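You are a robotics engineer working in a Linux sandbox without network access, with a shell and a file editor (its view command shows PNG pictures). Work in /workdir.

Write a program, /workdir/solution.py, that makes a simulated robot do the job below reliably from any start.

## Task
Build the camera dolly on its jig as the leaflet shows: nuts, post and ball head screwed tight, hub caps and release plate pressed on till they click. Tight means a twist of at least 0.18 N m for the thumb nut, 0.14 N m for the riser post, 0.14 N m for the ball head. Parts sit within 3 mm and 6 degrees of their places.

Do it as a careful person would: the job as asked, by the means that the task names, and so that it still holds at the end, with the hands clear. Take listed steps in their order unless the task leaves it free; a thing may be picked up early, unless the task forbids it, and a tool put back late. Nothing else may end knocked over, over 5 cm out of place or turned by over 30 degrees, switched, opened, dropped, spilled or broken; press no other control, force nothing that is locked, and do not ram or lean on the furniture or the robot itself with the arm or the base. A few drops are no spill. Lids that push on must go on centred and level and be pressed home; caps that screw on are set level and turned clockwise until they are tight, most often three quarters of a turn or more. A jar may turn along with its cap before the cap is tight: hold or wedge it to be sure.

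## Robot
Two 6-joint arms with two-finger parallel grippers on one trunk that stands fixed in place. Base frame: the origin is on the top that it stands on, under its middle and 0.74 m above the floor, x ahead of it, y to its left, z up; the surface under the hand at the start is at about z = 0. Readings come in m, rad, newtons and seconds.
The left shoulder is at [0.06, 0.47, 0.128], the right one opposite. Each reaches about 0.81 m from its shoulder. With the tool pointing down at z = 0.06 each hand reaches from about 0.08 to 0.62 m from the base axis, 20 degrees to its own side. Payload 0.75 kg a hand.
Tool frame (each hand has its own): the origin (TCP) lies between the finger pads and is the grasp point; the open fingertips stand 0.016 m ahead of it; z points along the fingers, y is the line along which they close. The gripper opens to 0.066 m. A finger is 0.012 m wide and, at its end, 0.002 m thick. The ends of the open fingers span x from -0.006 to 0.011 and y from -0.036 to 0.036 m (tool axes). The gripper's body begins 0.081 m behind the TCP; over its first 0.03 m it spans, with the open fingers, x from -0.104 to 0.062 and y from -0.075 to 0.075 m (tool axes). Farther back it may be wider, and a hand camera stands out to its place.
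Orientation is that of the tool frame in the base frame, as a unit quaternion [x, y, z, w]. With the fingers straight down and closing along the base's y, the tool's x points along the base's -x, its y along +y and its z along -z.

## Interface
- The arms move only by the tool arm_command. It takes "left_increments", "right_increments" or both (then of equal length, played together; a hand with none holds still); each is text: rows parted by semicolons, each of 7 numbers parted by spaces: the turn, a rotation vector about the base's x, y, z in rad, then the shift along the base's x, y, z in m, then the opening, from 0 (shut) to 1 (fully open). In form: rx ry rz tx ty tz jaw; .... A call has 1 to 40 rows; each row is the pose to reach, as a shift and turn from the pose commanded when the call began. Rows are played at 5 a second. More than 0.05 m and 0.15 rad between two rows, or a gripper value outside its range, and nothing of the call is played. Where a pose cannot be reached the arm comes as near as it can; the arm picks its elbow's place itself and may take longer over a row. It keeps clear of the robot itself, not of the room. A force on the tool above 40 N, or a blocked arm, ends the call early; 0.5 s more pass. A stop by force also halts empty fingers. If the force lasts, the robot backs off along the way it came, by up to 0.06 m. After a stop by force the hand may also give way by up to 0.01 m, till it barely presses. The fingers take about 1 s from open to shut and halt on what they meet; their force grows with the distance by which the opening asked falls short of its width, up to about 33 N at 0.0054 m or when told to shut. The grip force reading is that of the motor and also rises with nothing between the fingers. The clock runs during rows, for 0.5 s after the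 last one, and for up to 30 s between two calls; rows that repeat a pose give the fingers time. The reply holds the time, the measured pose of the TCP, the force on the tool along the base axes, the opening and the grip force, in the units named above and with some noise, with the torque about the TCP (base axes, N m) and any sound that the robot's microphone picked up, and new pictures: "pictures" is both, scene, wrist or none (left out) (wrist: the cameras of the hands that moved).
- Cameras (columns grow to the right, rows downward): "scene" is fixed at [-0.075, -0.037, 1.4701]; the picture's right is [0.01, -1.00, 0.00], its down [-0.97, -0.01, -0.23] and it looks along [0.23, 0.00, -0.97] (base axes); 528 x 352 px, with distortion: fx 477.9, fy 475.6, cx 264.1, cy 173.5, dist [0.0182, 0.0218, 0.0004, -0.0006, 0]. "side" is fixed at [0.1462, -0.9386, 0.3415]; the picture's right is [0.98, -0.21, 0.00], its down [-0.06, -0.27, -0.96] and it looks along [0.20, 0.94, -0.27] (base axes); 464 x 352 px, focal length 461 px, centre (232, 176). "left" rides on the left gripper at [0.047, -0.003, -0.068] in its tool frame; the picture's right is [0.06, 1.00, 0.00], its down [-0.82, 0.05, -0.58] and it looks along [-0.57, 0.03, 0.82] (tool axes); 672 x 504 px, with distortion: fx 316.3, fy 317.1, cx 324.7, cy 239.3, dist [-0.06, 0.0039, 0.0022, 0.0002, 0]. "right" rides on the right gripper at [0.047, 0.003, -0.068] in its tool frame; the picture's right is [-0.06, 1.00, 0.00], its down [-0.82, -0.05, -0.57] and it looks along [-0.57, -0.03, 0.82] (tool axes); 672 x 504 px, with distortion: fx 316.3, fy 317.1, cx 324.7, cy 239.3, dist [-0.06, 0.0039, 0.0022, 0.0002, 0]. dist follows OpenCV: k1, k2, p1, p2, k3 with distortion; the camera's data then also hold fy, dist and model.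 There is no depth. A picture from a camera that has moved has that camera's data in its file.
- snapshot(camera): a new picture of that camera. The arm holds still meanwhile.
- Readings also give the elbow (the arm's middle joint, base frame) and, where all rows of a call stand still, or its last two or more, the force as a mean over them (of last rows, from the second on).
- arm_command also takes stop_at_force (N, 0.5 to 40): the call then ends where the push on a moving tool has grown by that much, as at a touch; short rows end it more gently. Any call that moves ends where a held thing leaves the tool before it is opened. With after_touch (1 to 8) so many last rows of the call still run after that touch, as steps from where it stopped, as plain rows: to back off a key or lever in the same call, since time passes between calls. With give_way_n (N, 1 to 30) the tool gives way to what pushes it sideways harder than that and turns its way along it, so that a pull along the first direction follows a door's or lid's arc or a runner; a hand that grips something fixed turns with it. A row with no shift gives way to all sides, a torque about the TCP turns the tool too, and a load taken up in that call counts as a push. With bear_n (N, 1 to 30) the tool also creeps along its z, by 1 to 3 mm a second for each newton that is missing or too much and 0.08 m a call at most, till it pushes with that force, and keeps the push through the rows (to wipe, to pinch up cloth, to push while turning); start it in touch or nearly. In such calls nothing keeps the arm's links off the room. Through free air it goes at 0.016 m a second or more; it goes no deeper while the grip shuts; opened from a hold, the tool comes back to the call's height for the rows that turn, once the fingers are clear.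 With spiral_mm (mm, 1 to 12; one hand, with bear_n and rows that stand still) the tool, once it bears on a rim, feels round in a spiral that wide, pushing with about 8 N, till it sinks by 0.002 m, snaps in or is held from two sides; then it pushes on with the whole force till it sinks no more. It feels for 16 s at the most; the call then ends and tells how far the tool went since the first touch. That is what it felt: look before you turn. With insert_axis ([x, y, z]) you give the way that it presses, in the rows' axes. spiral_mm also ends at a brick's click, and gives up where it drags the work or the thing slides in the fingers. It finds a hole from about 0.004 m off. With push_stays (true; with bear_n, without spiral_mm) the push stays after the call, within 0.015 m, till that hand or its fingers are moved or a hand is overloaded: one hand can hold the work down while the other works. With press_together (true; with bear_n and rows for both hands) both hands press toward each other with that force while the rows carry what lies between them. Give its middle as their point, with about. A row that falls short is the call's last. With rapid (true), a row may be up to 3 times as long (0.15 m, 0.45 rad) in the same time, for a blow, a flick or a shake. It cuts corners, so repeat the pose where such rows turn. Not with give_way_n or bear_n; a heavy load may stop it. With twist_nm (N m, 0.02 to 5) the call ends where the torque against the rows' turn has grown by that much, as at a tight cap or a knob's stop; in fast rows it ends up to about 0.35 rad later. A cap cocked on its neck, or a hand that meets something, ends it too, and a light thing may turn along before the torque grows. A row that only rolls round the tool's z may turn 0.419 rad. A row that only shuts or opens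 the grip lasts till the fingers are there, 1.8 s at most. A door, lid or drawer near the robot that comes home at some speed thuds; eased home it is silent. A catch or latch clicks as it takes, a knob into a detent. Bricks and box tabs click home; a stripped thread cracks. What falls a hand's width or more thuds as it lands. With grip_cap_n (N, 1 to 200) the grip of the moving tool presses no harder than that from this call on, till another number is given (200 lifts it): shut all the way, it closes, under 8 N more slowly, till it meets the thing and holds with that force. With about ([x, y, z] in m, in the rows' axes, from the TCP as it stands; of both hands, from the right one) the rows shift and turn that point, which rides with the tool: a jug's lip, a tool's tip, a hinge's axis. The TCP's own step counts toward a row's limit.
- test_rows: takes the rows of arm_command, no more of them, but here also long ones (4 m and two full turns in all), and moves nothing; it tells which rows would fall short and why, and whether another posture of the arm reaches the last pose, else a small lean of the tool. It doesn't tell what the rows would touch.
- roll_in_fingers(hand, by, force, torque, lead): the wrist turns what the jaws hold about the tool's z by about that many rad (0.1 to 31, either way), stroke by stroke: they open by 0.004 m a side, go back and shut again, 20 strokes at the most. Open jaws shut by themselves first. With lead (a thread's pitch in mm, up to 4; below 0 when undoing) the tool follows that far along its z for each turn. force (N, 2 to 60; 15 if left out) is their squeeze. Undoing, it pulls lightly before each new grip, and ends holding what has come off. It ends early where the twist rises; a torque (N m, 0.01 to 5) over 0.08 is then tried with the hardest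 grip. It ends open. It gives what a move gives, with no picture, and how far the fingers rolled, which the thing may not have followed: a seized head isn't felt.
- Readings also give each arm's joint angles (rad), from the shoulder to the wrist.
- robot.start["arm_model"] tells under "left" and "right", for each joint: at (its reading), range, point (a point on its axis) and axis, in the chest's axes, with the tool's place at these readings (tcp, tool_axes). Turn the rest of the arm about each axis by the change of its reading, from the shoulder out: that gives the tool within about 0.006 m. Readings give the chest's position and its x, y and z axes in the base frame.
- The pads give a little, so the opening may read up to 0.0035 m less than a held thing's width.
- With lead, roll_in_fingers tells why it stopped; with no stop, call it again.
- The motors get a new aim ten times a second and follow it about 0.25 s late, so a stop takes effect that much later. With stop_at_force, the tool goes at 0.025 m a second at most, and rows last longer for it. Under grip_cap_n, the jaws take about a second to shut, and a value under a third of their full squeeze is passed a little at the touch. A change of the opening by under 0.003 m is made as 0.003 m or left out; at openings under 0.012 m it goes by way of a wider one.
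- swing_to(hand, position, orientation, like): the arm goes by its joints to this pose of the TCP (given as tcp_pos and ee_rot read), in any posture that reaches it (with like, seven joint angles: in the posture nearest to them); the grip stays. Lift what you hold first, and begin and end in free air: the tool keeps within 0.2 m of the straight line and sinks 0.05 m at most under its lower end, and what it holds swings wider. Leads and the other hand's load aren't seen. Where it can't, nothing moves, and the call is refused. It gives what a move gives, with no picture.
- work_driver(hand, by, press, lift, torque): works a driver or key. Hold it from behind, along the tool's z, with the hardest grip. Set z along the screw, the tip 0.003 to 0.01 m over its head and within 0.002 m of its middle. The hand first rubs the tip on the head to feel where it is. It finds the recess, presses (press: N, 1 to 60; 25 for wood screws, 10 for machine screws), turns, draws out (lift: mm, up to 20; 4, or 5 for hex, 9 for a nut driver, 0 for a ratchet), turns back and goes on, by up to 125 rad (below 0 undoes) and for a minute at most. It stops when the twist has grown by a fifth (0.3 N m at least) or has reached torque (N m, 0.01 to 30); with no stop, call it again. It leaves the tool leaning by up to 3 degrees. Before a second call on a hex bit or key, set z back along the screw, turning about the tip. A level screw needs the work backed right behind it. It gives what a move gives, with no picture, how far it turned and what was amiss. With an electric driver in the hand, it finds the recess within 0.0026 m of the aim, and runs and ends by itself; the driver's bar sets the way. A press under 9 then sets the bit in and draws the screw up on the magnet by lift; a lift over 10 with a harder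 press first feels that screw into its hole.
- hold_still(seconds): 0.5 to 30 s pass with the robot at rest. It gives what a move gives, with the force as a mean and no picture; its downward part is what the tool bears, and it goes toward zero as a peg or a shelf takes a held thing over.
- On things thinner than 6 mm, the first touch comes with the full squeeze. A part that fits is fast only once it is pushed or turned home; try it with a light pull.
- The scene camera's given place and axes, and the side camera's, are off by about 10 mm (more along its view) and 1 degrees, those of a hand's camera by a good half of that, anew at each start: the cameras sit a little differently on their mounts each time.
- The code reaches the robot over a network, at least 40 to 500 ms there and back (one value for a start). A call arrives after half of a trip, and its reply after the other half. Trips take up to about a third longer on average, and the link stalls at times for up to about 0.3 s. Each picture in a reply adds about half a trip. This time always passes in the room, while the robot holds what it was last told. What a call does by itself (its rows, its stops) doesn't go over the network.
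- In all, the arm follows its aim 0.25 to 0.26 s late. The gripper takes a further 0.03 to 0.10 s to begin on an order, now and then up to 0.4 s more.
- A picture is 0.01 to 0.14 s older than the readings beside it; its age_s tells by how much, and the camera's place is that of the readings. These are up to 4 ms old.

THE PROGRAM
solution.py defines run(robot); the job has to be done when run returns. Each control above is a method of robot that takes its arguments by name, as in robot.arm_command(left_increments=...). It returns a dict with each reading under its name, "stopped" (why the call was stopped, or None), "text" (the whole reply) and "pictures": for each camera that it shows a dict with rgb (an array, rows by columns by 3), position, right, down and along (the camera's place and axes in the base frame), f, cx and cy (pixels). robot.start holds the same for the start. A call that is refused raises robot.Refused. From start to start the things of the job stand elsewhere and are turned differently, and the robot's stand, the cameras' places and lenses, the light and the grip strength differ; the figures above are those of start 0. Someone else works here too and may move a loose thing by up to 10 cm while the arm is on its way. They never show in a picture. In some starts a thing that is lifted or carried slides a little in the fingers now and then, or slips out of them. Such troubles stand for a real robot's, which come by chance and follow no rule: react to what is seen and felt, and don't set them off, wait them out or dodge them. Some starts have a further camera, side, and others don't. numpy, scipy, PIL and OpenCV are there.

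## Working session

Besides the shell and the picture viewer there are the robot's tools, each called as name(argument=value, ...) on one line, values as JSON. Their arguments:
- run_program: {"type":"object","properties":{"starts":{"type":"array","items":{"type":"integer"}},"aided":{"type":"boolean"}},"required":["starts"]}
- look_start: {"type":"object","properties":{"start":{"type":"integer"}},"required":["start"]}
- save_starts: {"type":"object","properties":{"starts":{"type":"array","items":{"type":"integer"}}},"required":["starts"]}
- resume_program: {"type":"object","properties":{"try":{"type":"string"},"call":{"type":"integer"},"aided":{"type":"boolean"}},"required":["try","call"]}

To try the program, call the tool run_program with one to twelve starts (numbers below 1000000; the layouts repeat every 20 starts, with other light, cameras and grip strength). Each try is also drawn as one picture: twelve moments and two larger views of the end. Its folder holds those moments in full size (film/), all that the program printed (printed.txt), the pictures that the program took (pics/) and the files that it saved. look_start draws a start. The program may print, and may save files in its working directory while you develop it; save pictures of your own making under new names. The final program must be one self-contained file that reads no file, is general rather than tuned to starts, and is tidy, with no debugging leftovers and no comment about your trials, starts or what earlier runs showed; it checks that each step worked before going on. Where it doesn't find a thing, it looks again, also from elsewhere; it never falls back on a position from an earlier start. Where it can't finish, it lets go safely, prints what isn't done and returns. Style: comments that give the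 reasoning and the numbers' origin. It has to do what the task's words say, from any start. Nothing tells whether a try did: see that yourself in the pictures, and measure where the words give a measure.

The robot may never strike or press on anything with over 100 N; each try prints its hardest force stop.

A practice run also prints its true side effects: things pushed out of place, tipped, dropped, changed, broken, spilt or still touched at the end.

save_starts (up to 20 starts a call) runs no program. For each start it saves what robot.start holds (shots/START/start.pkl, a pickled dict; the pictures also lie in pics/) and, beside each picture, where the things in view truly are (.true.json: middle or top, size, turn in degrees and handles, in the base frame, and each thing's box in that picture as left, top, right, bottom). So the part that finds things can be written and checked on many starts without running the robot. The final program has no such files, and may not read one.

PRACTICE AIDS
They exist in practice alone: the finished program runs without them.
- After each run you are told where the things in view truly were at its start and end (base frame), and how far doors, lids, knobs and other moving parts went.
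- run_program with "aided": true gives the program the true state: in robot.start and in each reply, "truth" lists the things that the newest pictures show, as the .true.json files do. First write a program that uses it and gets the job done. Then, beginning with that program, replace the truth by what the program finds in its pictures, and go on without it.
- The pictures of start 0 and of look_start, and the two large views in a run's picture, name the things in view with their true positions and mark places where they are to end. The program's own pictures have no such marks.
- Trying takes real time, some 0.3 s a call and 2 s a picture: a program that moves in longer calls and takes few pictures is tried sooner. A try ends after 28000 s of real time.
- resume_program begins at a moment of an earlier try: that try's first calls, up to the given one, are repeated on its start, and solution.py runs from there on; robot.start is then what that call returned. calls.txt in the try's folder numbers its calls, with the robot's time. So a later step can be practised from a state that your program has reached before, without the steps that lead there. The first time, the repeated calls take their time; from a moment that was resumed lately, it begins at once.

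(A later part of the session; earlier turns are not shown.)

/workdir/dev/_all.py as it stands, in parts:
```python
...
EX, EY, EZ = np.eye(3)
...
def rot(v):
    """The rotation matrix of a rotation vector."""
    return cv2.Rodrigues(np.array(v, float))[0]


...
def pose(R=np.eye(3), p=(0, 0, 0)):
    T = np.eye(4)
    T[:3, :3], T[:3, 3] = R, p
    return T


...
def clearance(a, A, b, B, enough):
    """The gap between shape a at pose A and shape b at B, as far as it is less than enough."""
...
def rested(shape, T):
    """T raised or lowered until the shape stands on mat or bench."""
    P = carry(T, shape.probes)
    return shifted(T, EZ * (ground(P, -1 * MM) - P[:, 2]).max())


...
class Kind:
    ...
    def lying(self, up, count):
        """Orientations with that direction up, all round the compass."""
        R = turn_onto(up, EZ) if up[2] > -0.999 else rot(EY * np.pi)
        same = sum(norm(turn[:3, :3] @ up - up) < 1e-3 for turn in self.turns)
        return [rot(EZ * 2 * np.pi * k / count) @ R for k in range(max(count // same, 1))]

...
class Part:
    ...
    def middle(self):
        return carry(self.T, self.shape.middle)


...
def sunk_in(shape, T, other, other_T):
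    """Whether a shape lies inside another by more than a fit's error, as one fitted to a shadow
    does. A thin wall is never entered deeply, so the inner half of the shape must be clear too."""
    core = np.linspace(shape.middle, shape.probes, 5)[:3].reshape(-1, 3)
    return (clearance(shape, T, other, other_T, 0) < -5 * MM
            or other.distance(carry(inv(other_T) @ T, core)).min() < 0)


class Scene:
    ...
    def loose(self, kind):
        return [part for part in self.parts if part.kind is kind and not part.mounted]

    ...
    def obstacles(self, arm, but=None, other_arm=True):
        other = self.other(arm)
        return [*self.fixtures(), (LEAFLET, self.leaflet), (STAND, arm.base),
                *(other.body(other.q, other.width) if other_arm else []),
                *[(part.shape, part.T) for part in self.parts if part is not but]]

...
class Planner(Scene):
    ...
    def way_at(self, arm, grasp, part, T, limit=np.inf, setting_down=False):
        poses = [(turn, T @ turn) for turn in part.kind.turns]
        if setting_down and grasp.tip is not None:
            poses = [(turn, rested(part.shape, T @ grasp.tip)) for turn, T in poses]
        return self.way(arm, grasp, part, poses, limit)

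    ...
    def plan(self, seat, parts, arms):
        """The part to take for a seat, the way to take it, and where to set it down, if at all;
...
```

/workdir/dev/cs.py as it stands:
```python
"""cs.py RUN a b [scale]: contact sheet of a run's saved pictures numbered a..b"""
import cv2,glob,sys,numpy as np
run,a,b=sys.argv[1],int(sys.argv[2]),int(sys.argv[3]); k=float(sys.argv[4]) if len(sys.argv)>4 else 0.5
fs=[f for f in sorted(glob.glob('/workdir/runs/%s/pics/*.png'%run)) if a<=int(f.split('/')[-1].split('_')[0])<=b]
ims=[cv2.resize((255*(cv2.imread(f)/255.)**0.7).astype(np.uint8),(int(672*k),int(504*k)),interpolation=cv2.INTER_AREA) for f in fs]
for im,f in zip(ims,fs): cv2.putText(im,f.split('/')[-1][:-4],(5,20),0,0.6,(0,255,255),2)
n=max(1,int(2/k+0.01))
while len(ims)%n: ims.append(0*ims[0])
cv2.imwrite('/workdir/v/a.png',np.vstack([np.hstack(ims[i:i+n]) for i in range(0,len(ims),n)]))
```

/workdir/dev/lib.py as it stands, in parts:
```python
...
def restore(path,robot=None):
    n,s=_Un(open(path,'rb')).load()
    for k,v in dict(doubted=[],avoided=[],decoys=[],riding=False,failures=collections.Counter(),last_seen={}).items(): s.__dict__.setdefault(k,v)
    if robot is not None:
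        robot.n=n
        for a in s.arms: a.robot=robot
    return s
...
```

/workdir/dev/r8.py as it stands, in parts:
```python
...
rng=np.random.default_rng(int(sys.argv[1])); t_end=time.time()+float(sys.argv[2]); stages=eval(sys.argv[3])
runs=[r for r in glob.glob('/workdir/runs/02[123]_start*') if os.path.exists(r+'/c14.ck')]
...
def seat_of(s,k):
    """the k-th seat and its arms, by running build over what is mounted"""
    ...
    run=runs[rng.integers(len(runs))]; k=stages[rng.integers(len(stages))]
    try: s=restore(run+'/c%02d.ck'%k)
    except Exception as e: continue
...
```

```bash
cd /workdir/src; cat c_shape.py; sed -n 1,372p e_arm.py
```

```text
# ---------------------------------------------------------------------------------------------
# Shapes, as unions of convex solids. Sizes are in mm, measured with the hand cameras.
# ---------------------------------------------------------------------------------------------

def block(*spans):
    """A box's corners; a span is (from, to) or a width about the middle."""
    return np.array(list(itertools.product(*[s if np.ndim(s) else (-s / 2, s / 2)
                                             for s in spans]))) * MM


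def rod(*rings, axis=2, at=(0, 0, 0)):
    """A turned solid's corners, from rings of (diameter, place along the axis)."""
    a = np.arange(24) * np.pi / 12
    points = [np.c_[d / 2 * np.cos(a), d / 2 * np.sin(a), np.full(24, z)] for d, z in rings]
    return (np.roll(np.concatenate(points), axis - 2, 1) + at) * MM


class Shape:
    """marks are outlines drawn on its faces (holes, pads), each with that face's normal; seams
    are rings drawn round its z axis."""

    def __init__(self, *solids, marks=(), seams=(), spacing=1.6 * MM):
        self.solids, self.corners, self.faces = solids, np.concatenate(solids), []
        edges = [(a, b, n, n) for ring, n in marks for a, b in zip(ring, np.roll(ring, 1, 0))]
        edges += [(a, b, *[unit((a + b) * [1, 1, 0])] * 2)
                  for ring in seams for a, b in zip(ring, np.roll(ring, 1, 0))]
        for points in solids:
            hull = ConvexHull(points)
            self.faces.append(np.unique(hull.equations.round(7), axis=0))
            for i, j in np.argwhere(hull.neighbors > np.arange(hull.nsimplex)[:, None]):
                n, m = hull.equations[[i, hull.neighbors[i, j]], :3]
                if n @ m < 0.9999:
                    edges.append((*points[np.delete(hull.simplices[i], j)], n, m))
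        samples = []
        for a, b, n, m in edges:
            count = int(norm(b - a) / spacing) + 1
            samples += [(a + (b - a) * (k + 0.5) / count, (b - a) / count, n, m)
                        for k in range(count)]
        # Points along the edges, the stretch that each stands for, and the faces that meet there.
        self.points, self.stretch, self.n, self.m = np.array(samples).transpose(1, 0, 2)
        cosine = (self.n * self.m).sum(1)
        self.sharp = (cosine < 0.87) | (cosine > 0.99999)
        self.probes = np.r_[self.corners, self.points[self.sharp][::2]]
        self.low, self.high = self.corners.min(0), self.corners.max(0)
        self.middle = (self.low + self.high) / 2
        self.radius = np.linalg.norm(self.corners - self.middle, axis=1).max()

    def distance(self, points):
        """How far points lie outside, at least."""
        return np.min([(points @ f[:, :3].T + f[:, 3]).max(-1) for f in self.faces], 0)

    def hides(self, points, eye):
        hidden = np.zeros(len(points), bool)
        for f in self.faces:
            a, b = points @ f[:, :3].T + f[:, 3] + 1e-4, f[:, :3] @ eye + f[:, 3] + 1e-4
            t = a / (a - b + 1e-15)
            hidden |= (np.where(a > b, t, 0).max(1, initial=0)
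                       < np.where(a > b, 1, t).min(1, initial=1))
        return hidden

    def contour(self, eye):
        """Which edge points show from there, and for those on an outline the way out of it."""
        ray = eye - self.points
        one, other = (ray * self.n).sum(1) > 0, (ray * self.m).sum(1) > 0
        i = np.flatnonzero((one != other) | (one & self.sharp))
        i = i[~self.hides(self.points[i], eye)]
        return i, (self.n + self.m)[i] * (one != other)[i, None]


def clearance(a, A, b, B, enough):
    """The gap between shape a at pose A and shape b at B, as far as it is less than enough."""
    for one, other, T in ((a, b, inv(B) @ A), (b, a, inv(A) @ B)):
        P = carry(T, one.probes)
        P = P[np.all((P > other.low - enough) & (P < other.high + enough), axis=1)]
        if len(P):
            enough = min(enough, other.distance(P).min())
    return enough


def ground(points, beyond=0.0):
    """The height of mat or bench under points."""
    return MAT_Z * np.all(np.abs(points[..., :2]) < MAT_HALF + beyond, axis=-1)


def rested(shape, T):
    """T raised or lowered until the shape stands on mat or bench."""
    P = carry(T, shape.probes)
    return shifted(T, EZ * (ground(P, -1 * MM) - P[:, 2]).max())


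# A part's z axis points back along the way that it goes on, from the face that leads.
AXLE = Shape(block(70, 22, (0, 16)),
             *[rod((8, 35 * s), (8, 66.3 * s), (6, 67.3 * s), axis=0, at=(0, 0, 8))
               for s in (1, -1)], marks=[(rod((7, 16)), EZ), (rod((7, 0)), -EZ)])
NUT = Shape(rod((26.8, 4), (28.8, 5), (28.8, 13), (26.8, 14)), rod((15, 0), (15, 4)),
            marks=[(rod((7, 14)), EZ), (rod((7, 0)), -EZ)])
WHEEL = Shape(rod((46, 0), (52, 3), (52, 19), (46, 22)),
              marks=[(rod((d, z)), n) for d in (8.2, 22) for z, n in ((0, -EZ), (22, EZ))])
CAP = Shape(rod((16.3, 0), (16.3, 14), (12.5, 16)), marks=[(rod((8, 0)), -EZ)],
            seams=[rod((16.3, 9.8))])
POST = Shape(rod((24.8, 0), (24.8, 36)), rod((9.5, 36), (9.5, 44)), marks=[(rod((9.5, 0)), -EZ)],
             seams=[rod((24.8, 10)), rod((24.8, 32))])
HEAD = Shape(rod((34.2, 0), (34.2, 33), (26, 36)), rod((23, 36), (17, 40), (10, 42.5)),
             rod((10, 42), (10, 46.7)), block(46.7, 43.4, (46.7, 52.5)),
             *[block(32, (17.8 * s, 21.2 * s), (52.5, 56.5)) for s in (1, -1)],
             *[block((20.8 * s, 23.3 * s), 15, (52.5, 55.3)) for s in (1, -1)],
             marks=[(rod((9.5, 0)), -EZ)])
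PLATE = Shape(block(40, 34, (0, 9)), rod((6.4, 9), (6.4, 14.3)),
              marks=[(block(34, (6 * s, 14 * s), (9, 9))[[0, 2, 6, 4]], EZ) for s in (1, -1)])

# The deck and its jig, in the mat's frame.
STUD_X, CHANNEL_Z, DECK_Z = 68 * MM, 41.5 * MM, 44.5 * MM
PIN_Z = 50.2 * MM       # the height at which wheels and caps slide onto the axles most freely
PIN_ROOT, HUB_WIDTH = 35 * MM, 22.3 * MM    # from an axle's middle to a wheel, and on to its cap
DECK = Shape(block(170, 64, (33.5, 41.5)), block(112, 64, (41.5, 44.5)),
             *[block((80 * s, 85 * s), 64, (41.5, 44.5)) for s in (1, -1)],
             *[rod((6, 41.5), (6, 68), (4, 69), at=(68 * s, 0, 0)) for s in (1, -1)],
             rod((9.5, 44.5), (9.5, 53)))
JIG = Shape(block(184, 49, (11, 33.5)),
            *[block(64, (32.7 * s, 38.5 * s), (11, 40.5)) for s in (1, -1)],
            *[block((85.7 * s, 92 * s), 40, (33.5, 40.5)) for s in (1, -1)])
CRADLES = [Shape(*[block((near * s, far * s), length, (11, top)) + np.array([x, y, 0]) * MM
                   for s in (1, -1)], spacing=3 * MM)
           for x, near, far, length, top in ((5, 17, 21, 18, 18), (-80, 6.5, 11.5, 14.4, 14))
           for y in (-220, -150, 150, 220)]
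# The leaflet is an A3 card that leans back by 29 degrees from its foot, with a prop behind it.
LEAFLET = Shape(np.r_[block((0, 144), 420, (0, 0)), block((144, 144), 420, (260, 260))],
                spacing=8 * MM)
# The robot's mast, the arms' feet and the room that it keeps round its shoulders (base frame).
STAND = Shape(rod((100, 0), (100, 60)), rod((50, 60), (50, 450)),
              *[rod((d, low), (d, top), at=(60, y, 0)) for y in (470, -470)
                for d, low, top in ((180, 0, 70), (210, 70, 165))], spacing=15 * MM)


def finger(side):
    """A shut finger in the tool's frame. Only its end is pad; behind that it falls back."""
    def solid(*sections):
        return np.concatenate([block(x, (y[0] * side, y[1] * side), (z, z))
                               for z, x, y in sections])
    return Shape(solid((16, (-3, 9), (0, 2)), (0, (-8.5, 12.5), (1.5, 9.5)),
                       (-22, (-16, 17), (3.5, 20)), (-55, (-27, 22), (6, 30))),
                 solid((-26, (10, 20), (5, 21)), (-40, (10, 30), (5, 29)),
                       (-75, (-22, 24), (5, 31))), spacing=3 * MM)


FINGERS = {1: finger(1), -1: finger(-1)}
# The fingers' rail, the hand's camera, the housing on the other side, and the wrist.
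HAND = Shape(block((-24, 22), 152, (-97, -72)), block((20, 62), 34, (-95, -68)),
             block((-106, -35), 56, (-136, -94)), block((-36, 26), 70, (-200, -97)),
             spacing=7 * MM)
FOREARM = Shape(block(70, 70, (0, 310)), spacing=10 * MM)


def fingers(tool, width):
    return [(FINGERS[s], tool @ pose(p=EY * s * width / 2)) for s in (1, -1)]


# ---------------------------------------------------------------------------------------------
# An arm: kinematics, self-calibration and motion
# ---------------------------------------------------------------------------------------------

class Trouble(Exception):
    """A step didn't work out."""


OPEN = 66 * MM
PAD = np.array([0, 0, 12]) * MM
# The camera's nominal place on the tool, as given for the left hand; the right is its mirror.
CAMERA_AXES = np.array([[0.0595, -0.8167, -0.574], [0.9982, 0.0487, 0.0345], [0, -0.575, 0.818]])
CAMERA_AT = np.array([47, -3, -68.4]) * MM
# Each motor stops short of its aim by its friction, and sags under its load (rad per N m).
# Measured on moves through free air; the shoulder's friction grows with its load.
FRICTION = np.array([2.8, 7, 8.5, 2, 4.5, 6]) * 1e-3
FRICTION_PER_LOAD = np.array([0, 1.7, 0, 0, 0, 0]) * 1e-3
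SAG = np.array([0, 3.7, 2.2, 18, 18, 0]) * 1e-3
COMPLIANCE = np.array([6.3, 4.1, 3.1, 18, 18, 77]) * 1e-3     # how far a motor lags for each N m
# What calibration finds, with its spread beforehand: six joint offsets, six joints' give under
# load, the camera's shift and turn on the tool, and the base's shift and turn on the mat.
CALIBRATION_SPREAD = np.r_[[0.012] * 3, [0.04] * 3, 1e-4, 1e-3, 2e-3, 6e-3, 6e-3, 3e-3,
                           [5 * MM] * 3, [0.4 * DEG] * 3, 0.06, 0.06, 1 * MM, 2e-3, 2e-3, 0.05]
MODEL_ERROR = np.r_[[0.35 * MM] * 3, [0.08 * DEG] * 3]      # what the calibrated model leaves


class Arm:
    """Joint angles q are those that the motors read; tool(q) is where the tool truly is."""

    def __init__(self, robot, name):
        self.robot, self.name = robot, name
        self.side = 1 if name == 'left' else -1
        model, joints = robot.start['arm_model'][name], [0, 1, 3, 4, 5, 6]
        points = np.array(model['point'])
        self.shoulder = points[1] + robot.start['chest position']
        self.upper, self.fore = norm(points[3] - points[1]), norm(points[5] - points[3])
        self.hand = norm(model['tcp'] - points[5])
        reach = points[3] - points[1]
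        self.crook = np.arctan2(norm(reach[:2]), reach[2]) - model['at'][1]
        self.sense = np.array([-self.side, 1, 1, -self.side, 1, -self.side])
        self.limits = np.array(model['range'])[joints]
        mirror = np.diag([1, self.side, 1])
        u, _, vt = np.linalg.svd(mirror @ CAMERA_AXES @ np.diag([self.side, 1, 1]))
        self.nominal_camera = pose(u @ vt, mirror @ CAMERA_AT)
        self.gain = colour_gain(robot.start['pictures'][name]['rgb'])
        # Until the mat has been seen, take it to lie under the hands' starting height.
        self.first_guess = np.zeros(24)
        self.first_guess[18] = -robot.start[name + '_tcp_pos'][0]
        self.set_calibration(self.first_guess.copy())
        self.cov = np.diag(CALIBRATION_SPREAD ** 2)
        self.sightings = []
        self.jaw, self.clicked = OPEN, False
        self.held = self.grasp = self.grip = None   # a part, how it was taken, its pose in the tool
        self.take(robot.start)
        self.aim, self.increments = self.q.copy(), 0    # and the calls since it was set outright

    # -- kinematics ---------------------------------------------------------------------------

    def chain(self, q):
        """The tool's pose in the base frame, and each joint's point and axis."""
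        a = q * self.sense
        R0 = rot(EZ * a[0])
        elbow = self.shoulder + R0 @ rot(EY * (a[1] + self.crook))[:, 2] * self.upper
        R2 = R0 @ rot(EY * (a[1] + a[2]))
        wrist = elbow + R2[:, 2] * self.fore
        R3 = R2 @ rot(EZ * a[3])
        R5 = R3 @ rot(EY * a[4]) @ rot(EZ * a[5])
        points = np.array([self.shoulder, self.shoulder, elbow, wrist, wrist, wrist])
        hinges = np.array([EZ, R0[:, 1], R0[:, 1], R2[:, 2], R3[:, 1], R5[:, 2]])
        return pose(R5, wrist + R5[:, 2] * self.hand), points, hinges * self.sense[:, None]

    def unchain(self, T):
        """The joint angles (elbow up, wrist bent down) of a pose in the base frame, or None."""
        W = T[:3, 3] - T[:3, 2] * self.hand - self.shoulder
        c = (W @ W - self.upper ** 2 - self.fore ** 2) / (2 * self.upper * self.fore)
        if abs(c) > 1:
            return None
        bend = np.arccos(c)
        lean = (np.arctan2(norm(W[:2]), W[2])
                - np.arctan2(self.fore * np.sin(bend), self.upper + self.fore * c))
        swing = np.arctan2(W[1], W[0])
        M = (rot(EZ * swing) @ rot(EY * (lean + bend))).T @ T[:3, :3]
        return self.sense * [swing, lean - self.crook, bend + self.crook,
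                             np.arctan2(M[1, 2], M[0, 2]), np.arccos(np.clip(M[2, 2], -1, 1)),
                             np.arctan2(M[2, 1], -M[2, 0])]

    def load(self, q):
        """The joints' torques from the arm's own weight, taken as three lumps of 7 to 8 N."""
        T, points, hinges = self.chain(q)
        lumps = np.array([points[1:3].mean(0), points[2:4].mean(0), carry(T, [-0.01, 0, -0.11])])
        weights = np.array([7.8, 6.9, 7.8]) * (np.arange(6)[:, None] < [2, 4, 6])
        lever = weights @ lumps - weights.sum(1)[:, None] * points
        return hinges[:, 1] * lever[:, 0] - hinges[:, 0] * lever[:, 1]

    def set_calibration(self, x):
        self.calibration = x
        self.offsets, self.give = x[:6], x[6:12]
        self.camera = nudged(self.nominal_camera, x[12:18])
        self.base = self.foot = nudged(np.eye(4), x[18:])

    def tool(self, q=None):
        q = self.q if q is None else q
        return self.base @ self.chain(q + self.offsets + self.give * self.load(q))[0]

    def solve(self, T, margin=0.04):
        """The readings at which the tool truly has that pose, or None if out of range."""
        q = self.unchain(inv(self.base) @ T)
        if q is None:
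            return None
        q = q - self.offsets
        q = q - self.give * self.load(q)
        ok = np.all((q > self.limits[:, 0] + margin) & (q < self.limits[:, 1] - margin))
        # A straight elbow or wrist would leave the motors' way in doubt.
        return q if ok and q[2] > self.crook + 0.1 and q[4] > 0.25 else None

    def roll(self, q):
        """The wrist's angle about the tool's z: clockwise, seen from behind the fingers."""
        return q[5] * self.sense[5]

    def overreach(self, T):
        """The level shift that the wrist would need for the elbow to keep a bend of 0.5 rad.
        Straighter than that, half a millimetre in the aim moves the hand by several in height."""
        W = T[:3, 3] - T[:3, 2] * self.hand - carry(self.base, self.shoulder)
        span = np.sqrt(max(((self.upper + self.fore) * np.cos(0.25)) ** 2 - W[2] ** 2, 0))
        return unit(W * [1, 1, 0]) * min(span - norm(W[:2]), 0)

    def drawn_in(self, T):
        return shifted(T, self.overreach(T))

    def leaned(self, T, most=12 * DEG, pivot=PAD):
        """T leaned about a point of the tool as far as the arm's reach calls for, or may be."""
        pivot = carry(T, pivot)
        lever = T[:3, 3] - T[:3, 2] * self.hand - pivot
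        turn = np.cross(lever, self.overreach(T)) / (lever @ lever)
        R = rot(unit(turn) * min(norm(turn), most))
        return pose(R, pivot - R @ pivot) @ T

    def body(self, q, width):
        """The shapes and poses of fingers, hand and forearm."""
        T, points, _ = self.chain(q + self.offsets + self.give * self.load(q))
        forearm = pose(turn_onto(EZ, points[3] - points[2]), points[2])
        return [*fingers(self.base @ T, width), (HAND, self.base @ T),
                (FOREARM, self.base @ forearm)]

    # -- calibration --------------------------------------------------------------------------

    def camera_model(self, q):
        """The camera's pose at these readings and its slope by the calibration values."""
        load = self.load(q)
        T, points, hinges = self.chain(q + self.offsets + self.give * load)
        T, points, hinges = self.foot @ T, carry(self.foot, points), hinges @ self.foot[:3, :3].T
        C = T @ self.camera
        J = np.zeros((6, 24))
        J[:, :6] = np.r_[np.cross(hinges, C[:3, 3] - points).T, hinges.T]
        J[:, 6:12] = J[:, :6] * load
        J[:3, 12:15] = J[3:, 15:18] = T[:3, :3]
        J[:, 18:] = np.eye(6)
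        J[:3, 21:] = -skew(C[:3, 3] - self.foot[:3, 3])
        return C, J

    def calibrate(self):
        for _ in range(3 if len(self.sightings) < 8 else 1):
            H = np.diag(CALIBRATION_SPREAD ** -2)
            b = H @ (self.first_guess - self.calibration)
            for q, seen, weight in self.sightings:
                C, J = self.camera_model(q)
                H, b = H + J.T @ weight @ J, b + J.T @ weight @ gap(seen, C)
            self.cov = np.linalg.inv(H)
            self.set_calibration(self.calibration + self.cov @ b)

    def locate(self, view, free):
        """Finds where in the mat's frame a view was taken. One taken with the arm free of
        contact also adds to the calibration. If the view shows that the mat has been pushed
        along the bench, this returns how the bench has moved in the mat's frame."""
        expected, J = self.camera_model(view.q)
        cov = J @ self.cov @ J.T + np.diag((MODEL_ERROR * (1.5 if free else 6)) ** 2)
        lines, slid = view.grid_points(), None
        info = view.place(lines, expected, cov)
        if info is None and free and len(self.sightings) > 5:
            slip = np.eye(6)[:, [0, 1, 5]]
            slip[:3, 2] = np.cross(EZ, expected[:3, 3])
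            slip = slip * [4 * MM, 5 * MM, 1 * DEG]
            if view.place(lines, expected, cov + slip @ slip.T) is not None:
                R = rot(EZ * gap(view.T, expected)[5])
                slid = pose(R, (view.T[:3, 3] - R @ expected[:3, 3]) * [1, 1, 0])
        elif info is not None and free:
            if np.linalg.eigvalsh(info * np.outer(MODEL_ERROR, MODEL_ERROR))[0] > 0.1:
                weight = np.linalg.inv(np.linalg.inv(info) + np.diag(MODEL_ERROR ** 2))
                self.sightings.append((view.q, view.T, weight))
                self.calibrate()
        trace('   view', self.name, lines and len(lines[0]), view.on_grid, gap(view.T, expected) * 1e3, 'SLID' * (slid is not None))
        view.tool = view.T @ inv(self.camera)
        # What the calibration leaves unexplained holds for the moves near this view too.
        self.base = shifted(self.base, gap(view.tool, self.tool(view.q))[:3])
        return slid

    def move_base(self, by):
        self.sightings = [(q, by @ seen, weight) for q, seen, weight in self.sightings]
        for x in (self.first_guess, self.calibration):
            x[18:] = gap(by @ nudged(np.eye(4), x[18:]), np.eye(4))
        self.set_calibration(self.calibration)

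    # -- readings and motion ------------------------------------------------------------------

    def take(self, reply):
        """Notes a reply's readings. The angles come in steps of 1.5 mrad and the TCP to 0.1 mm,
        so the TCP sharpens them."""
        get = lambda what: reply[f'{self.name}_{what}']
        q = np.delete(get('joint angles'), 2)
        T, points, hinges = self.chain(q)
        J = np.cross(hinges, T[:3, 3] - points).T
        self.q = q + J.T @ np.linalg.solve(J @ J.T + 0.015 * np.eye(3), get('tcp_pos') - T[:3, 3])
        self.width, self.force = get('gripper_width'), np.array(get('contact_force'))
        self.reply, self.fresh = reply, (reply.get('pictures') or {}).get(self.name)
        self.twist = -T[:3, 2] @ get('moment')      # what the wrist spends on turning clockwise
        self.clicked |= any(line.startswith('heard') and ('snap' in line or 'click' in line)
                            for line in reply.get('text', '').splitlines())
        if self.held:
            self.held.T = self.tool() @ self.grip

    def call(self, control, **arguments):
        try:
            self.take(getattr(self.robot, control)(**arguments))
        except self.robot.Refused as refusal:
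            raise Trouble(f'the {self.name} arm refused a move: {refusal}') from None

    def view(self):
        """The picture that came with the last reply, or else a new one."""
        if self.fresh is None:
            self.play([self.aim], picture=True)
        view, self.fresh = View(self.fresh, self.gain), None
        view.arm, view.q, view.width = self, self.q, self.width
        return view

    def aim_for(self, q, heading):
        """The motors' aim that brings them to q while they turn the ways given (-1 to 1)."""
        load = self.load(q)
        friction = FRICTION + FRICTION_PER_LOAD * np.abs(load)
        return q - SAG * load + heading * friction

    def aim_to_push(self, force):
        """The motors' aim at which the pads, if held up where they are, push with that force.
        The arm is far stiffer some ways than others, so this isn't simply ahead of them."""
        T, points, hinges = self.chain(self.q)
        torques = np.cross(hinges, carry(T, PAD) - points) @ (force @ self.base[:3, :3])
        return self.aim_for(self.q, 0) + COMPLIANCE * torques

    def drift(self, point, direction):
        """How far a point of the tool that is held up slides aside for each metre by which the
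        aim lies beyond it in that direction: by up to two thirds of that, in some postures."""
        _, points, hinges = self.chain(self.q)
        J = np.cross(hinges @ self.base[:3, :3].T, point - carry(self.base, points))
        give = J.T @ (COMPLIANCE * (J @ direction))
        return direction - give / (give @ direction)

    def rows(self, aims):
        """The argument of arm_command that leads the motors through these aims."""
        steps = [gap(self.chain(aim)[0], self.chain(self.aim)[0]) for aim in aims]
        return {self.name + '_increments': ';'.join(
            ' '.join('%.6f' % v for v in (*step[3:], *step[:3], self.jaw / OPEN))
            for step in steps)}

    def arrive(self, aim):
        """Notes the end of a call that led to that aim. Returns why it stopped short, if so."""
        self.aim, self.increments = aim, self.increments + 1
        note(self)
        stop = self.reply['stopped'] or ('out of reach' in self.reply['text'] and 'no reach')
        if stop:
            trace('   stop', stop)
            self.resync()
        return stop

    def play(self, aims, picture=False, **options):
        """Sends the motors through these aims, a row each. Returns why they stopped, if so."""
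        for first in range(0, len(aims), 40):
            batch = aims[first:first + 40]
            self.call('arm_command', **self.rows(batch), **options,
                      pictures='wrist' if picture and first + 40 >= len(aims) else 'none')
            stop = self.arrive(batch[-1])
            if stop:
                return stop
        return None

    def expect(self, stop):
        if stop:
            raise Trouble(f'the {self.name} arm was stopped: {stop}')

    def swing(self, aim):
        """Sets the motors' aim outright, which rows (being increments) cannot."""
        T = self.chain(aim)[0]
        self.call('swing_to', hand=self.name, position=T[:3, 3].tolist(),
                  orientation=Rotation.from_matrix(T[:3, :3]).as_quat().tolist(),
                  like=np.insert(aim, 2, 0).tolist())
        self.aim, self.increments = aim, 0

    def resync(self):
        self.swing(self.aim_for(self.q, 0))

    def true_up(self):
        """Each call's increments are carried out about half a millimetre off, and that adds up.
        So fine moves start from an aim that was set outright not long before."""
        if self.increments > 2:
            with contextlib.suppress(Trouble):
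                self.swing(self.aim)

    def aims_along(self, path):
        """Aims for a path of readings, with each motor led by its friction. A motor makes up
        about half of its lag in a row, so it turns back later than the path does."""
        aims, heading, at = [], np.zeros(6), self.q
        for q in path:
            step = (q - at) / 2
            heading, at = np.clip(heading + step / 0.4e-3, -1, 1), at + step
            aims.append(self.aim_for(q, heading))
        return aims

    def follow(self, path, picture=False, **options):
        """A picture is older than its readings, so the arm first comes to rest for it."""
        aims, rows, last = self.aims_along(path), [], self.aim
        for aim in aims:
            step = gap(self.chain(aim)[0], self.chain(last)[0])
            n = int(max(norm(step[:3]) / 0.046, norm(step[3:]) / 0.14)) + 1
            rows += [last + (aim - last) * k / n for k in range(1, n + 1)]
            last = aim
        return self.play(rows + [last] * 2 * picture, picture, **options)

    def slide(self, *legs, **options):
        """Goes straight from pose to pose. A leg is a pose and the most that a row may shift."""
        self.true_up()
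        path, start = [], self.tool()
        for end, step in legs:
            way = gap(end, start)
            n = int(max(norm(way[:3]) / step, norm(way[3:]) / (6 * step))) + 1
            path += [self.solve(nudged(start, way * k / n)) for k in range(1, n + 1)]
            start = end
        if any(q is None for q in path) or np.abs(np.diff([self.q, *path], axis=0)).max() > 0.6:
            raise Trouble('a straight move is out of reach')
        self.expect(self.follow(path, **options))

    def set_jaw(self, width, **options):
        """Works the fingers. The aim is put where the arm is, lest it creep on meanwhile."""
        self.jaw = min(width, OPEN)
        self.expect(self.play([self.aim_for(self.q, 0)] * 4, **options))

    def roll_to(self, angle, rate, **options):
        """Rolls the wrist by at most rate a row. The rows do nothing else: only then may they be
        quick, and only then does a stop on torque watch the roll."""
        by = angle - self.roll(self.aim)
        n = int(abs(by) / rate - 1e-6) + 1
        return self.play([self.aim + np.eye(6)[5] * self.sense[5] * by * k / n
                          for k in range(1, n + 1)], **options)

    def joint_path(self, start, end):
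        n = int(np.max(np.abs(end - start) / [0.07, 0.07, 0.09, 0.13, 0.13, 0.13])) + 1
        return [start + (end - start) * k / n for k in range(1, n + 1)]

    def settle(self, T, across, along):
        """Corrects the pads' place if it is off by more than given across the fingers or along
        them. This spares the elbow, which sticks."""
        share = np.array([1, 1, 0.3, 1, 1, 0])
        for _ in range(4):
            miss = carry(T, PAD) - carry(self.tool(), PAD)
            trace('   settle', -miss * 1e3)
            if norm(miss @ T[:3, :2]) < across and abs(miss @ T[:3, 2]) < along:
                return
            self.true_up()
            miss = carry(T, PAD) - carry(self.tool(), PAD)
            tool, points, hinges = self.chain(self.q)
            J = np.cross(hinges, carry(tool, PAD) - points).T * share
            step = share * (J.T @ np.linalg.solve(J @ J.T + 1e-3 * np.eye(3), miss))
            self.expect(self.follow([self.q + step] * 2))
```

```bash
cd /workdir/dev; time python3 r11.py 2>&1 | tail -20; ls ../runs/027_start87/pics/*.png | xargs -n1 basename | tr '\n' ' '; python3 cs.py 027_start87 20 75 0.5
```

```text
/workdir/runs/020_start7/c01.ck
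leaflet [ 0.20 -0.02] [0.00 0.00 1.00]
gap to leaflet 0.009565323064189026
25 (np.float64(-0.5), 'HAND', 'LEAFLET')
25 (np.float64(-1.1), 'HAND', 'LEAFLET')
26 (np.float64(-2.0), 'HAND', 'LEAFLET')
26 (np.float64(0.4), 'HAND', 'LEAFLET')
27 (np.float64(1.0), 'HAND', 'LEAFLET')
27 (np.float64(-2.6), 'HAND', 'LEAFLET')
False 6.120570115
000_left.png 000_right.png 000_scene.png 000_side.png 005_left.png 007_left.png 008_left.png 010_left.png 011_left.png 013_left.png 017_right.png 018_right.png 019_right.png 021_right.png 022_right.png 024_right.png 028_left.png 036_left.png 040_left.png 041_left.png 043_left.png 044_left.png 047_right.png 053_right.png 066_right.png 069_left.png 070_left.png 071_left.png 073_left.png 074_left.png 076_left.png 077_left.png 078_left.png 079_left.png 081_left.png 082_left.png 083_left.png 085_left.png 086_left.png 088_left.png 089_left.png 092_left.png 093_left.png 094_left.png 095_left.png 096_left.png 098_left.png 100_right.png 102_right.png 103_right.png 104_right.png 105_right.png 107_right.png 108_left.png 109_left.png 111_left.png 112_left.png 113_left.png 114_left.png 115_left.png 117_left.png 119_right.png 121_right.png 122_right.png 123_right.png 124_right.png 125_right.png 127_left.png 128_left.png 130_left.png 131_left.png 132_left.png 133_left.png 134_left.png 136_left.png 137_left.png 138_left.png 139_left.png 140_left.png 143_left.png 144_left.png 145_left.png 146_left.png 147_left.png 149_left.png 151_right.png 152_right.png 153_right.png 155_right.png 156_right.png 157_right.png 158_left.png 160_left.png 161_left.png 162_left.png 164_left.png 165_left.png 166_left.png 168_left.png 169_left.png 170_left.png 172_right.png 173_right.png 175_right.png 176_right.png 177_right.png 178_right.png 179_left.png 180_left.png 182_left.png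 183_left.png 184_left.png 185_left.png 186_left.png 187_left.png 190_right.png 191_right.png 192_right.png 193_right.png 194_right.png 195_right.png 196_left.png 198_left.png 199_left.png 200_left.png 201_left.png 202_left.png 203_left.png 204_left.png 
real	0m6.980s
user	0m7.056s
sys	0m0.076s
```

View /workdir/v/a.png

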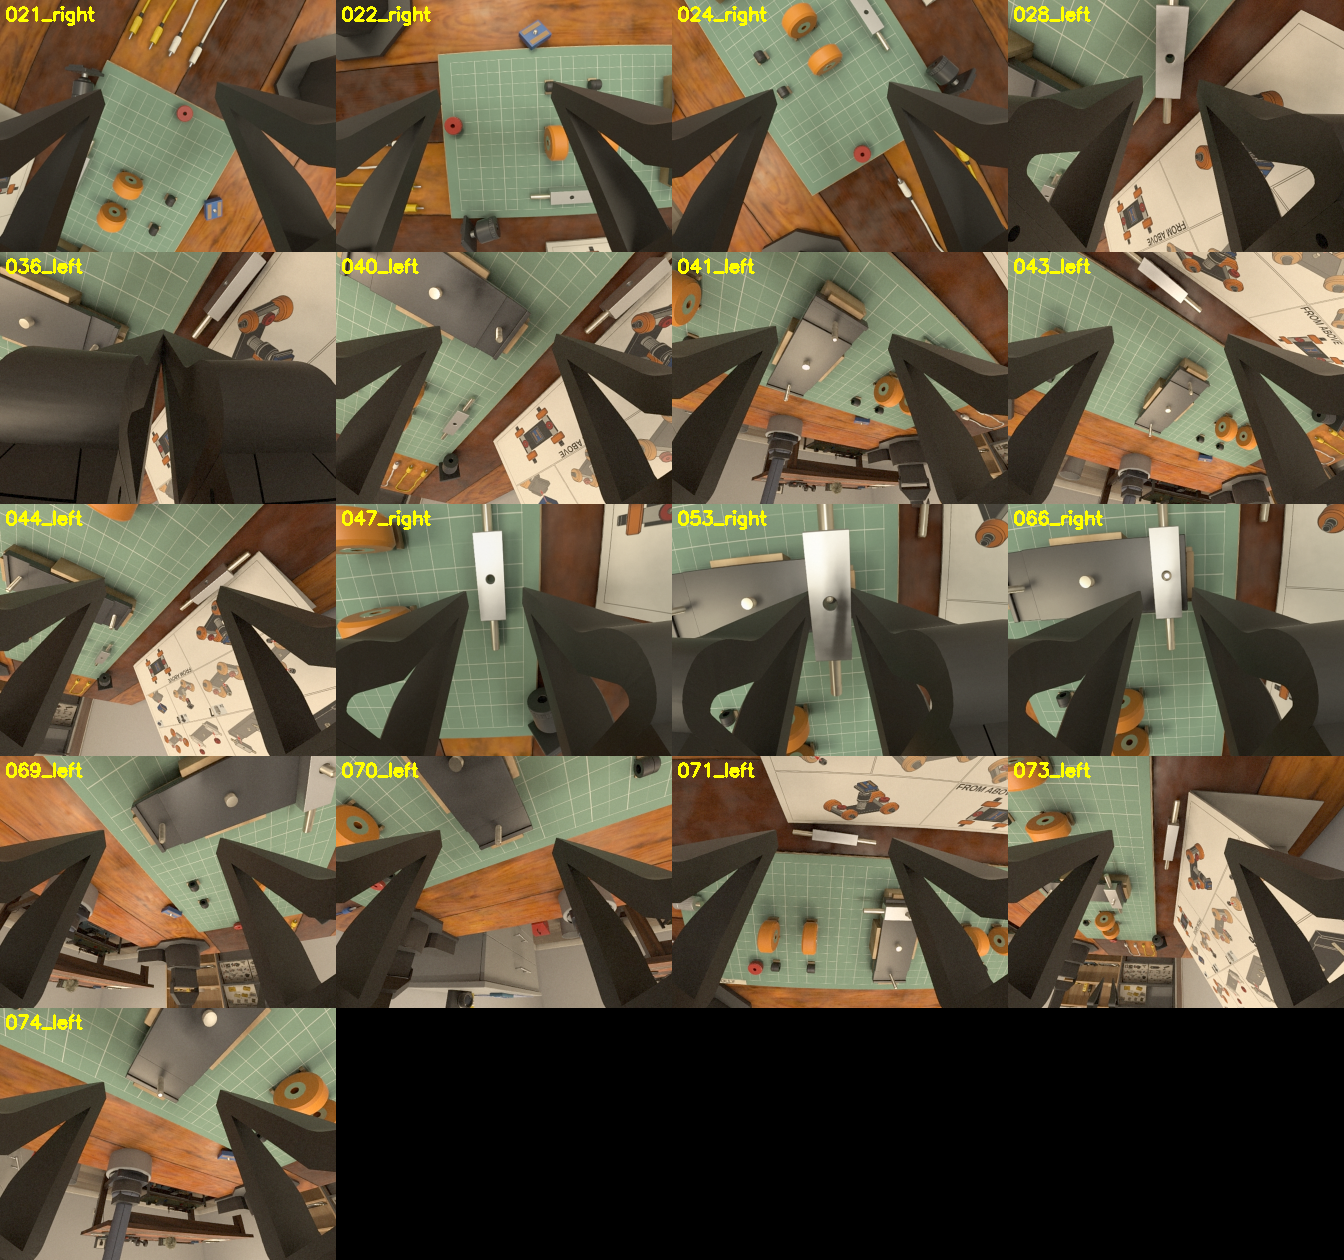

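```bash
cd /workdir/dev; cat ../runs/027_start85/printed.txt; ls ../runs/027_start85/pics/*.png | xargs -n1 basename | tr '\n' ' ' | tail -c 900; python3 cs.py 027_start85 405 460 0.5
```

```text
hub cap: the hub cap is not where it was
riser post: the riser post is not where it was
riser post: the riser post is not where it was
riser post: the riser post is not where it was
riser post: the riser post is not where it was
ng 249_right.png 256_right.png 270_right.png 273_left.png 281_left.png 293_left.png 297_right.png 302_right.png 314_right.png 317_left.png 322_left.png 338_left.png 340_right.png 345_right.png 361_right.png 363_left.png 368_left.png 383_left.png 385_right.png 386_right.png 387_right.png 388_right.png 389_right.png 390_right.png 396_right.png 409_right.png 411_left.png 414_right.png 415_right.png 417_left.png 418_left.png 419_left.png 421_right.png 422_right.png 425_left.png 426_left.png 427_left.png 429_right.png 430_right.png 432_left.png 433_left.png 434_left.png 437_right.png 438_right.png 442_left.png 443_left.png 444_left.png 450_left.png 456_left.png 458_left.png 467_left.png 474_left.png 476_right.png 484_right.png 525_right.png 526_right.png 527_right.png 533_right.png 539_right.png 540_right.png 545_right.png 595_right.png 596_right.png 601_right.png 605_right.png 612_right.png 
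```

View /workdir/v/a.png

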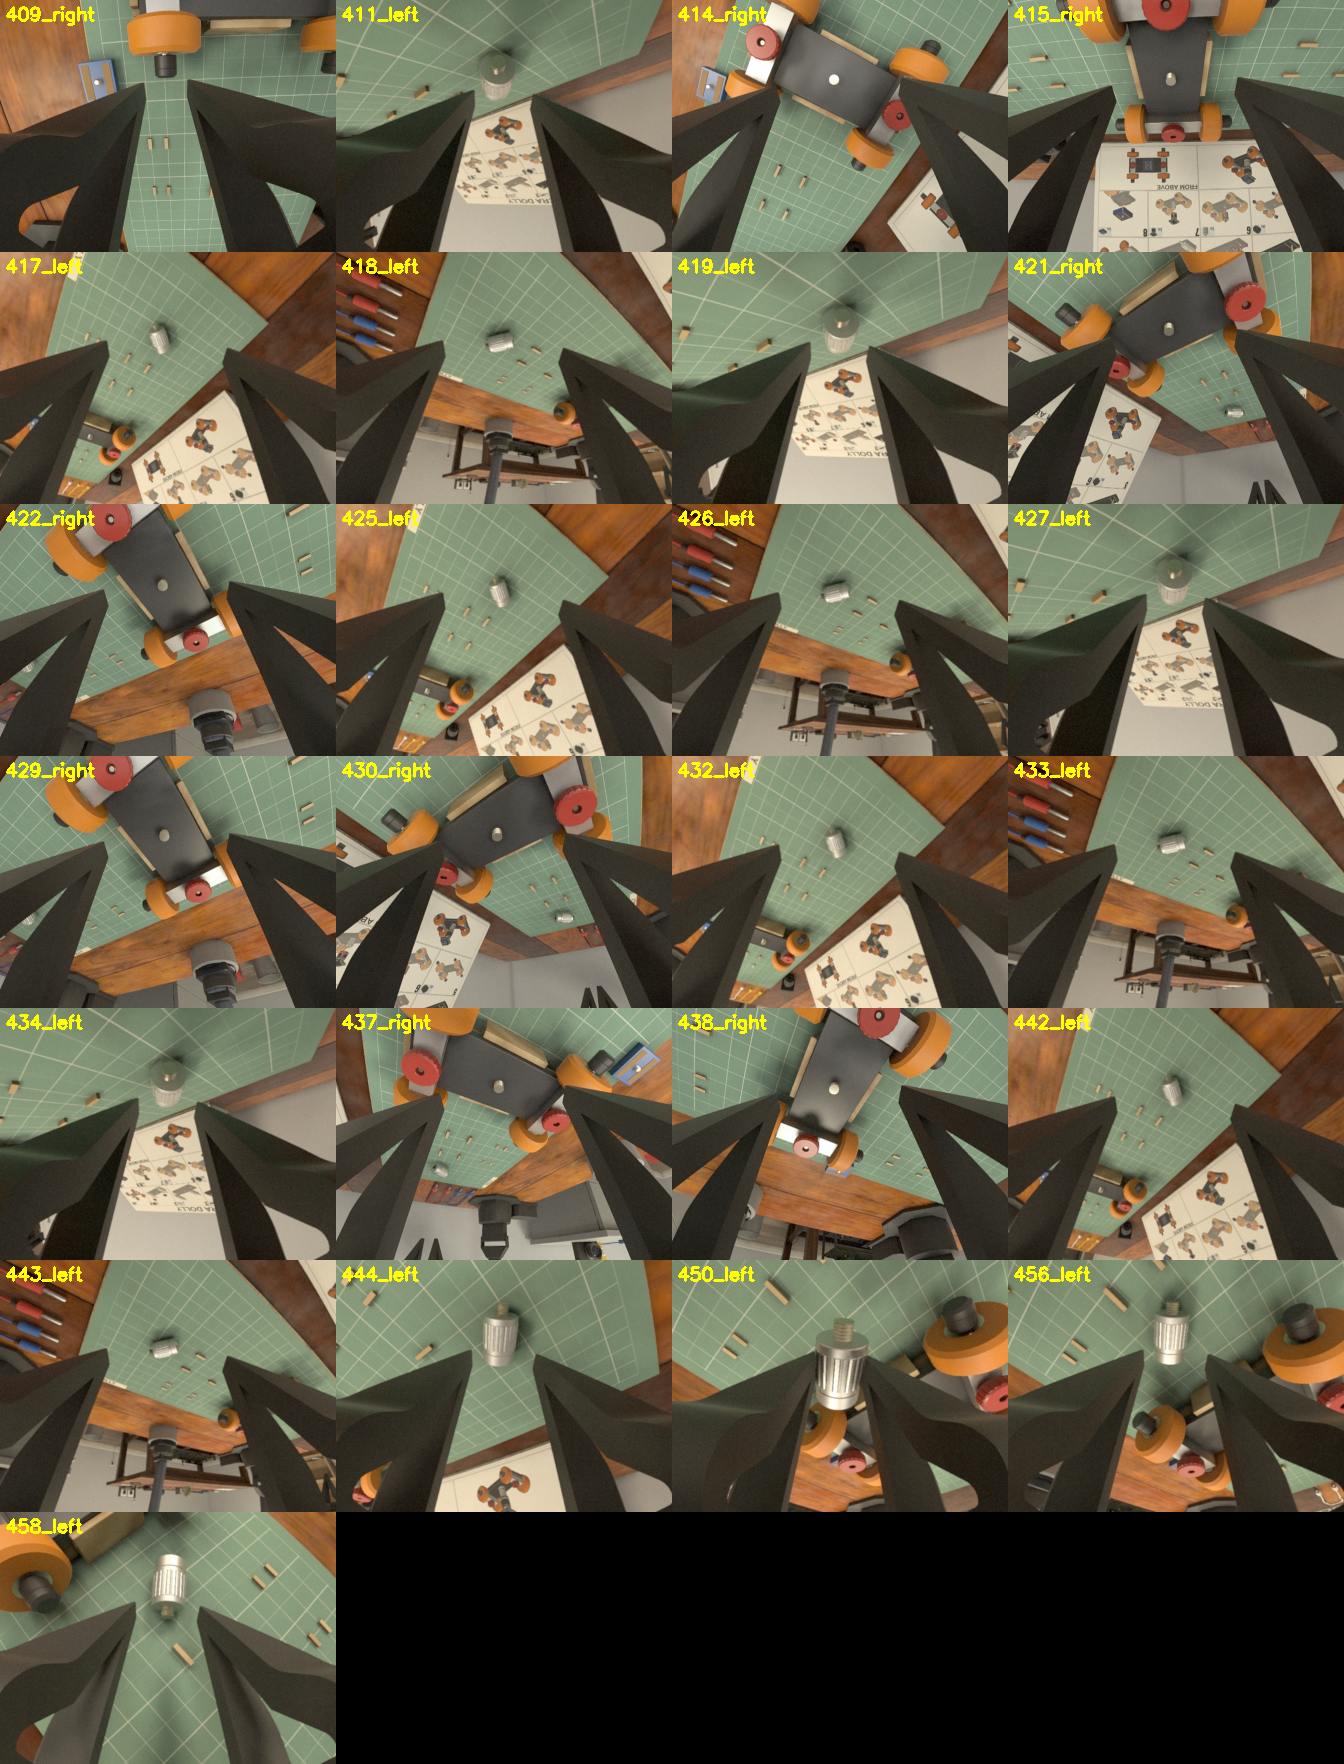

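```bash
cd /workdir/dev; cat ed.py; nproc; cat > r12.py <<'EOF'
# a part is dropped anywhere on its way, any way up: is there a plan?
exec(open('r8.py').read().split('tally=')[0])
names={id(v):k for k,v in vars(lib).items() if isinstance(v,Shape)}
tally=collections.Counter(); bad=collections.Counter(); cases=[]
while time.time()<t_end:
    run=runs[rng.integers(len(runs))]; k=stages[rng.integers(len(stages))]
    try: s=restore(run+'/c%02d.ck'%k)
    except Exception as e: continue
    seat,arms=seat_of(s,k); loose=s.loose(seat.kind)
    if not loose: continue
    part=min(loose,key=lambda p:abs(p.middle[1])); kind=part.kind
    ups=kind.rests+[u for u in kind.ups if np.abs(u).max()>0.999]
    for _ in range(200):
        R=rot(EZ*rng.uniform(0,7))@kind.lying(ups[rng.integers(len(ups))],1)[0]
        f=rng.uniform(0,1); p=part.middle*f+seat.T[:3,3]*(1-f)+np.r_[rng.normal(size=2)*0.045,0]
        T=rested(part.shape,pose(R,p-R@part.shape.middle))
        things=s.obstacles(s.arms[0],part,False)
        if min(clearance(part.shape,T,*th,0.01) for th in things)>0.0003 and not any(sunk_in(part.shape,T,*th) for th in things) and (s.leaflet[:3,0]@(p-s.leaflet[:3,3]))<0: break
    else: continue
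    part.T=T; t=time.process_time(); plan=s.plan(seat,[part],arms); tally[kind.name]+=1
    if plan is None:
        bad[kind.name]+=1
        g=min((round(clearance(part.shape,T,*th,0.05)*1e3),names.get(id(th[0]),'cradle')) for th in things)
        print(run[-12:],k,kind.name,np.round(part.middle*1e3),np.round(part.T[:3,2],2),np.round(part.T[:3,0],2),g,'picks',sum(s.way_at(a,g,part,part.T) is not None for a in s.arms for g in kind.grasps),flush=True)
        cases.append((run,k,s.parts.index(part),T))
print({k:(bad[k],n) for k,n in tally.items()})
pickle.dump(cases,open('cases%s.pkl'%sys.argv[1],'wb'))
EOF
(python3 r12.py 1 420 "[0,1,2,3,12,13,14]" > /tmp/a1.txt 2>&1 &) ; python3 r12.py 2 420 "[0,1,4,5,6,7,8,9,10,11]" > /tmp/a2.txt 2>&1; sleep 20; cat /tmp/a1.txt /tmp/a2.txt
```

```text
def sub(f,a,b,n=1):
    f='/workdir/src/'+f+'.py'
    s=open(f).read(); assert s.count(a)>=1,(f,a); assert n==0 or s.count(a)==n,(f,a,s.count(a)); open(f,'w').write(s.replace(a,b))
def cut(f,start,end,b):
    """replaces from start up to (not including) end"""
    f='/workdir/src/'+f+'.py'
    s=open(f).read(); assert s.count(start)==1,(f,start,s.count(start)); i=s.index(start); j=s.index(end,i+1) if end else len(s)
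    open(f,'w').write(s[:i]+b+s[j:])
2
/023_start37 1 axle [ 16.00 173.00  22.00] [ 0.05 -1.00  0.00] [1.00 0.05 0.00] (2, 'WHEEL') picks 0
/021_start29 12 riser post [-40.00  67.00  23.00] [-0.89  0.46  0.00] [-0.00  0.00 -1.00] (6, 'WHEEL') picks 0
s/023_start1 2 thumb nut [16.00 52.00 25.00] [0.70 0.71 0.00] [ 0.00  0.00 -1.00] (2, 'JIG') picks 0
{'thumb nut': (1, 20), 'axle': (1, 13), 'ball head': (0, 5), 'release plate': (0, 9), 'riser post': (1, 5)}
/021_start21 9 hub cap [ 43.00 -43.00  19.00] [-0.41 -0.91  0.00] [-0.00 -0.00 -1.00] (3, 'JIG') picks 0
/021_start22 0 axle [181.00  45.00  11.00] [ 0.99 -0.11  0.00] [0.11 0.99 0.00] (12, 'LEAFLET') picks 0
/023_start56 9 hub cap [45.00 38.00 19.00] [0.74 0.68 0.00] [ 0.00  0.00 -1.00] (1, 'JIG') picks 0
{'wheel': (0, 46), 'hub cap': (2, 42), 'axle': (1, 20)}
```

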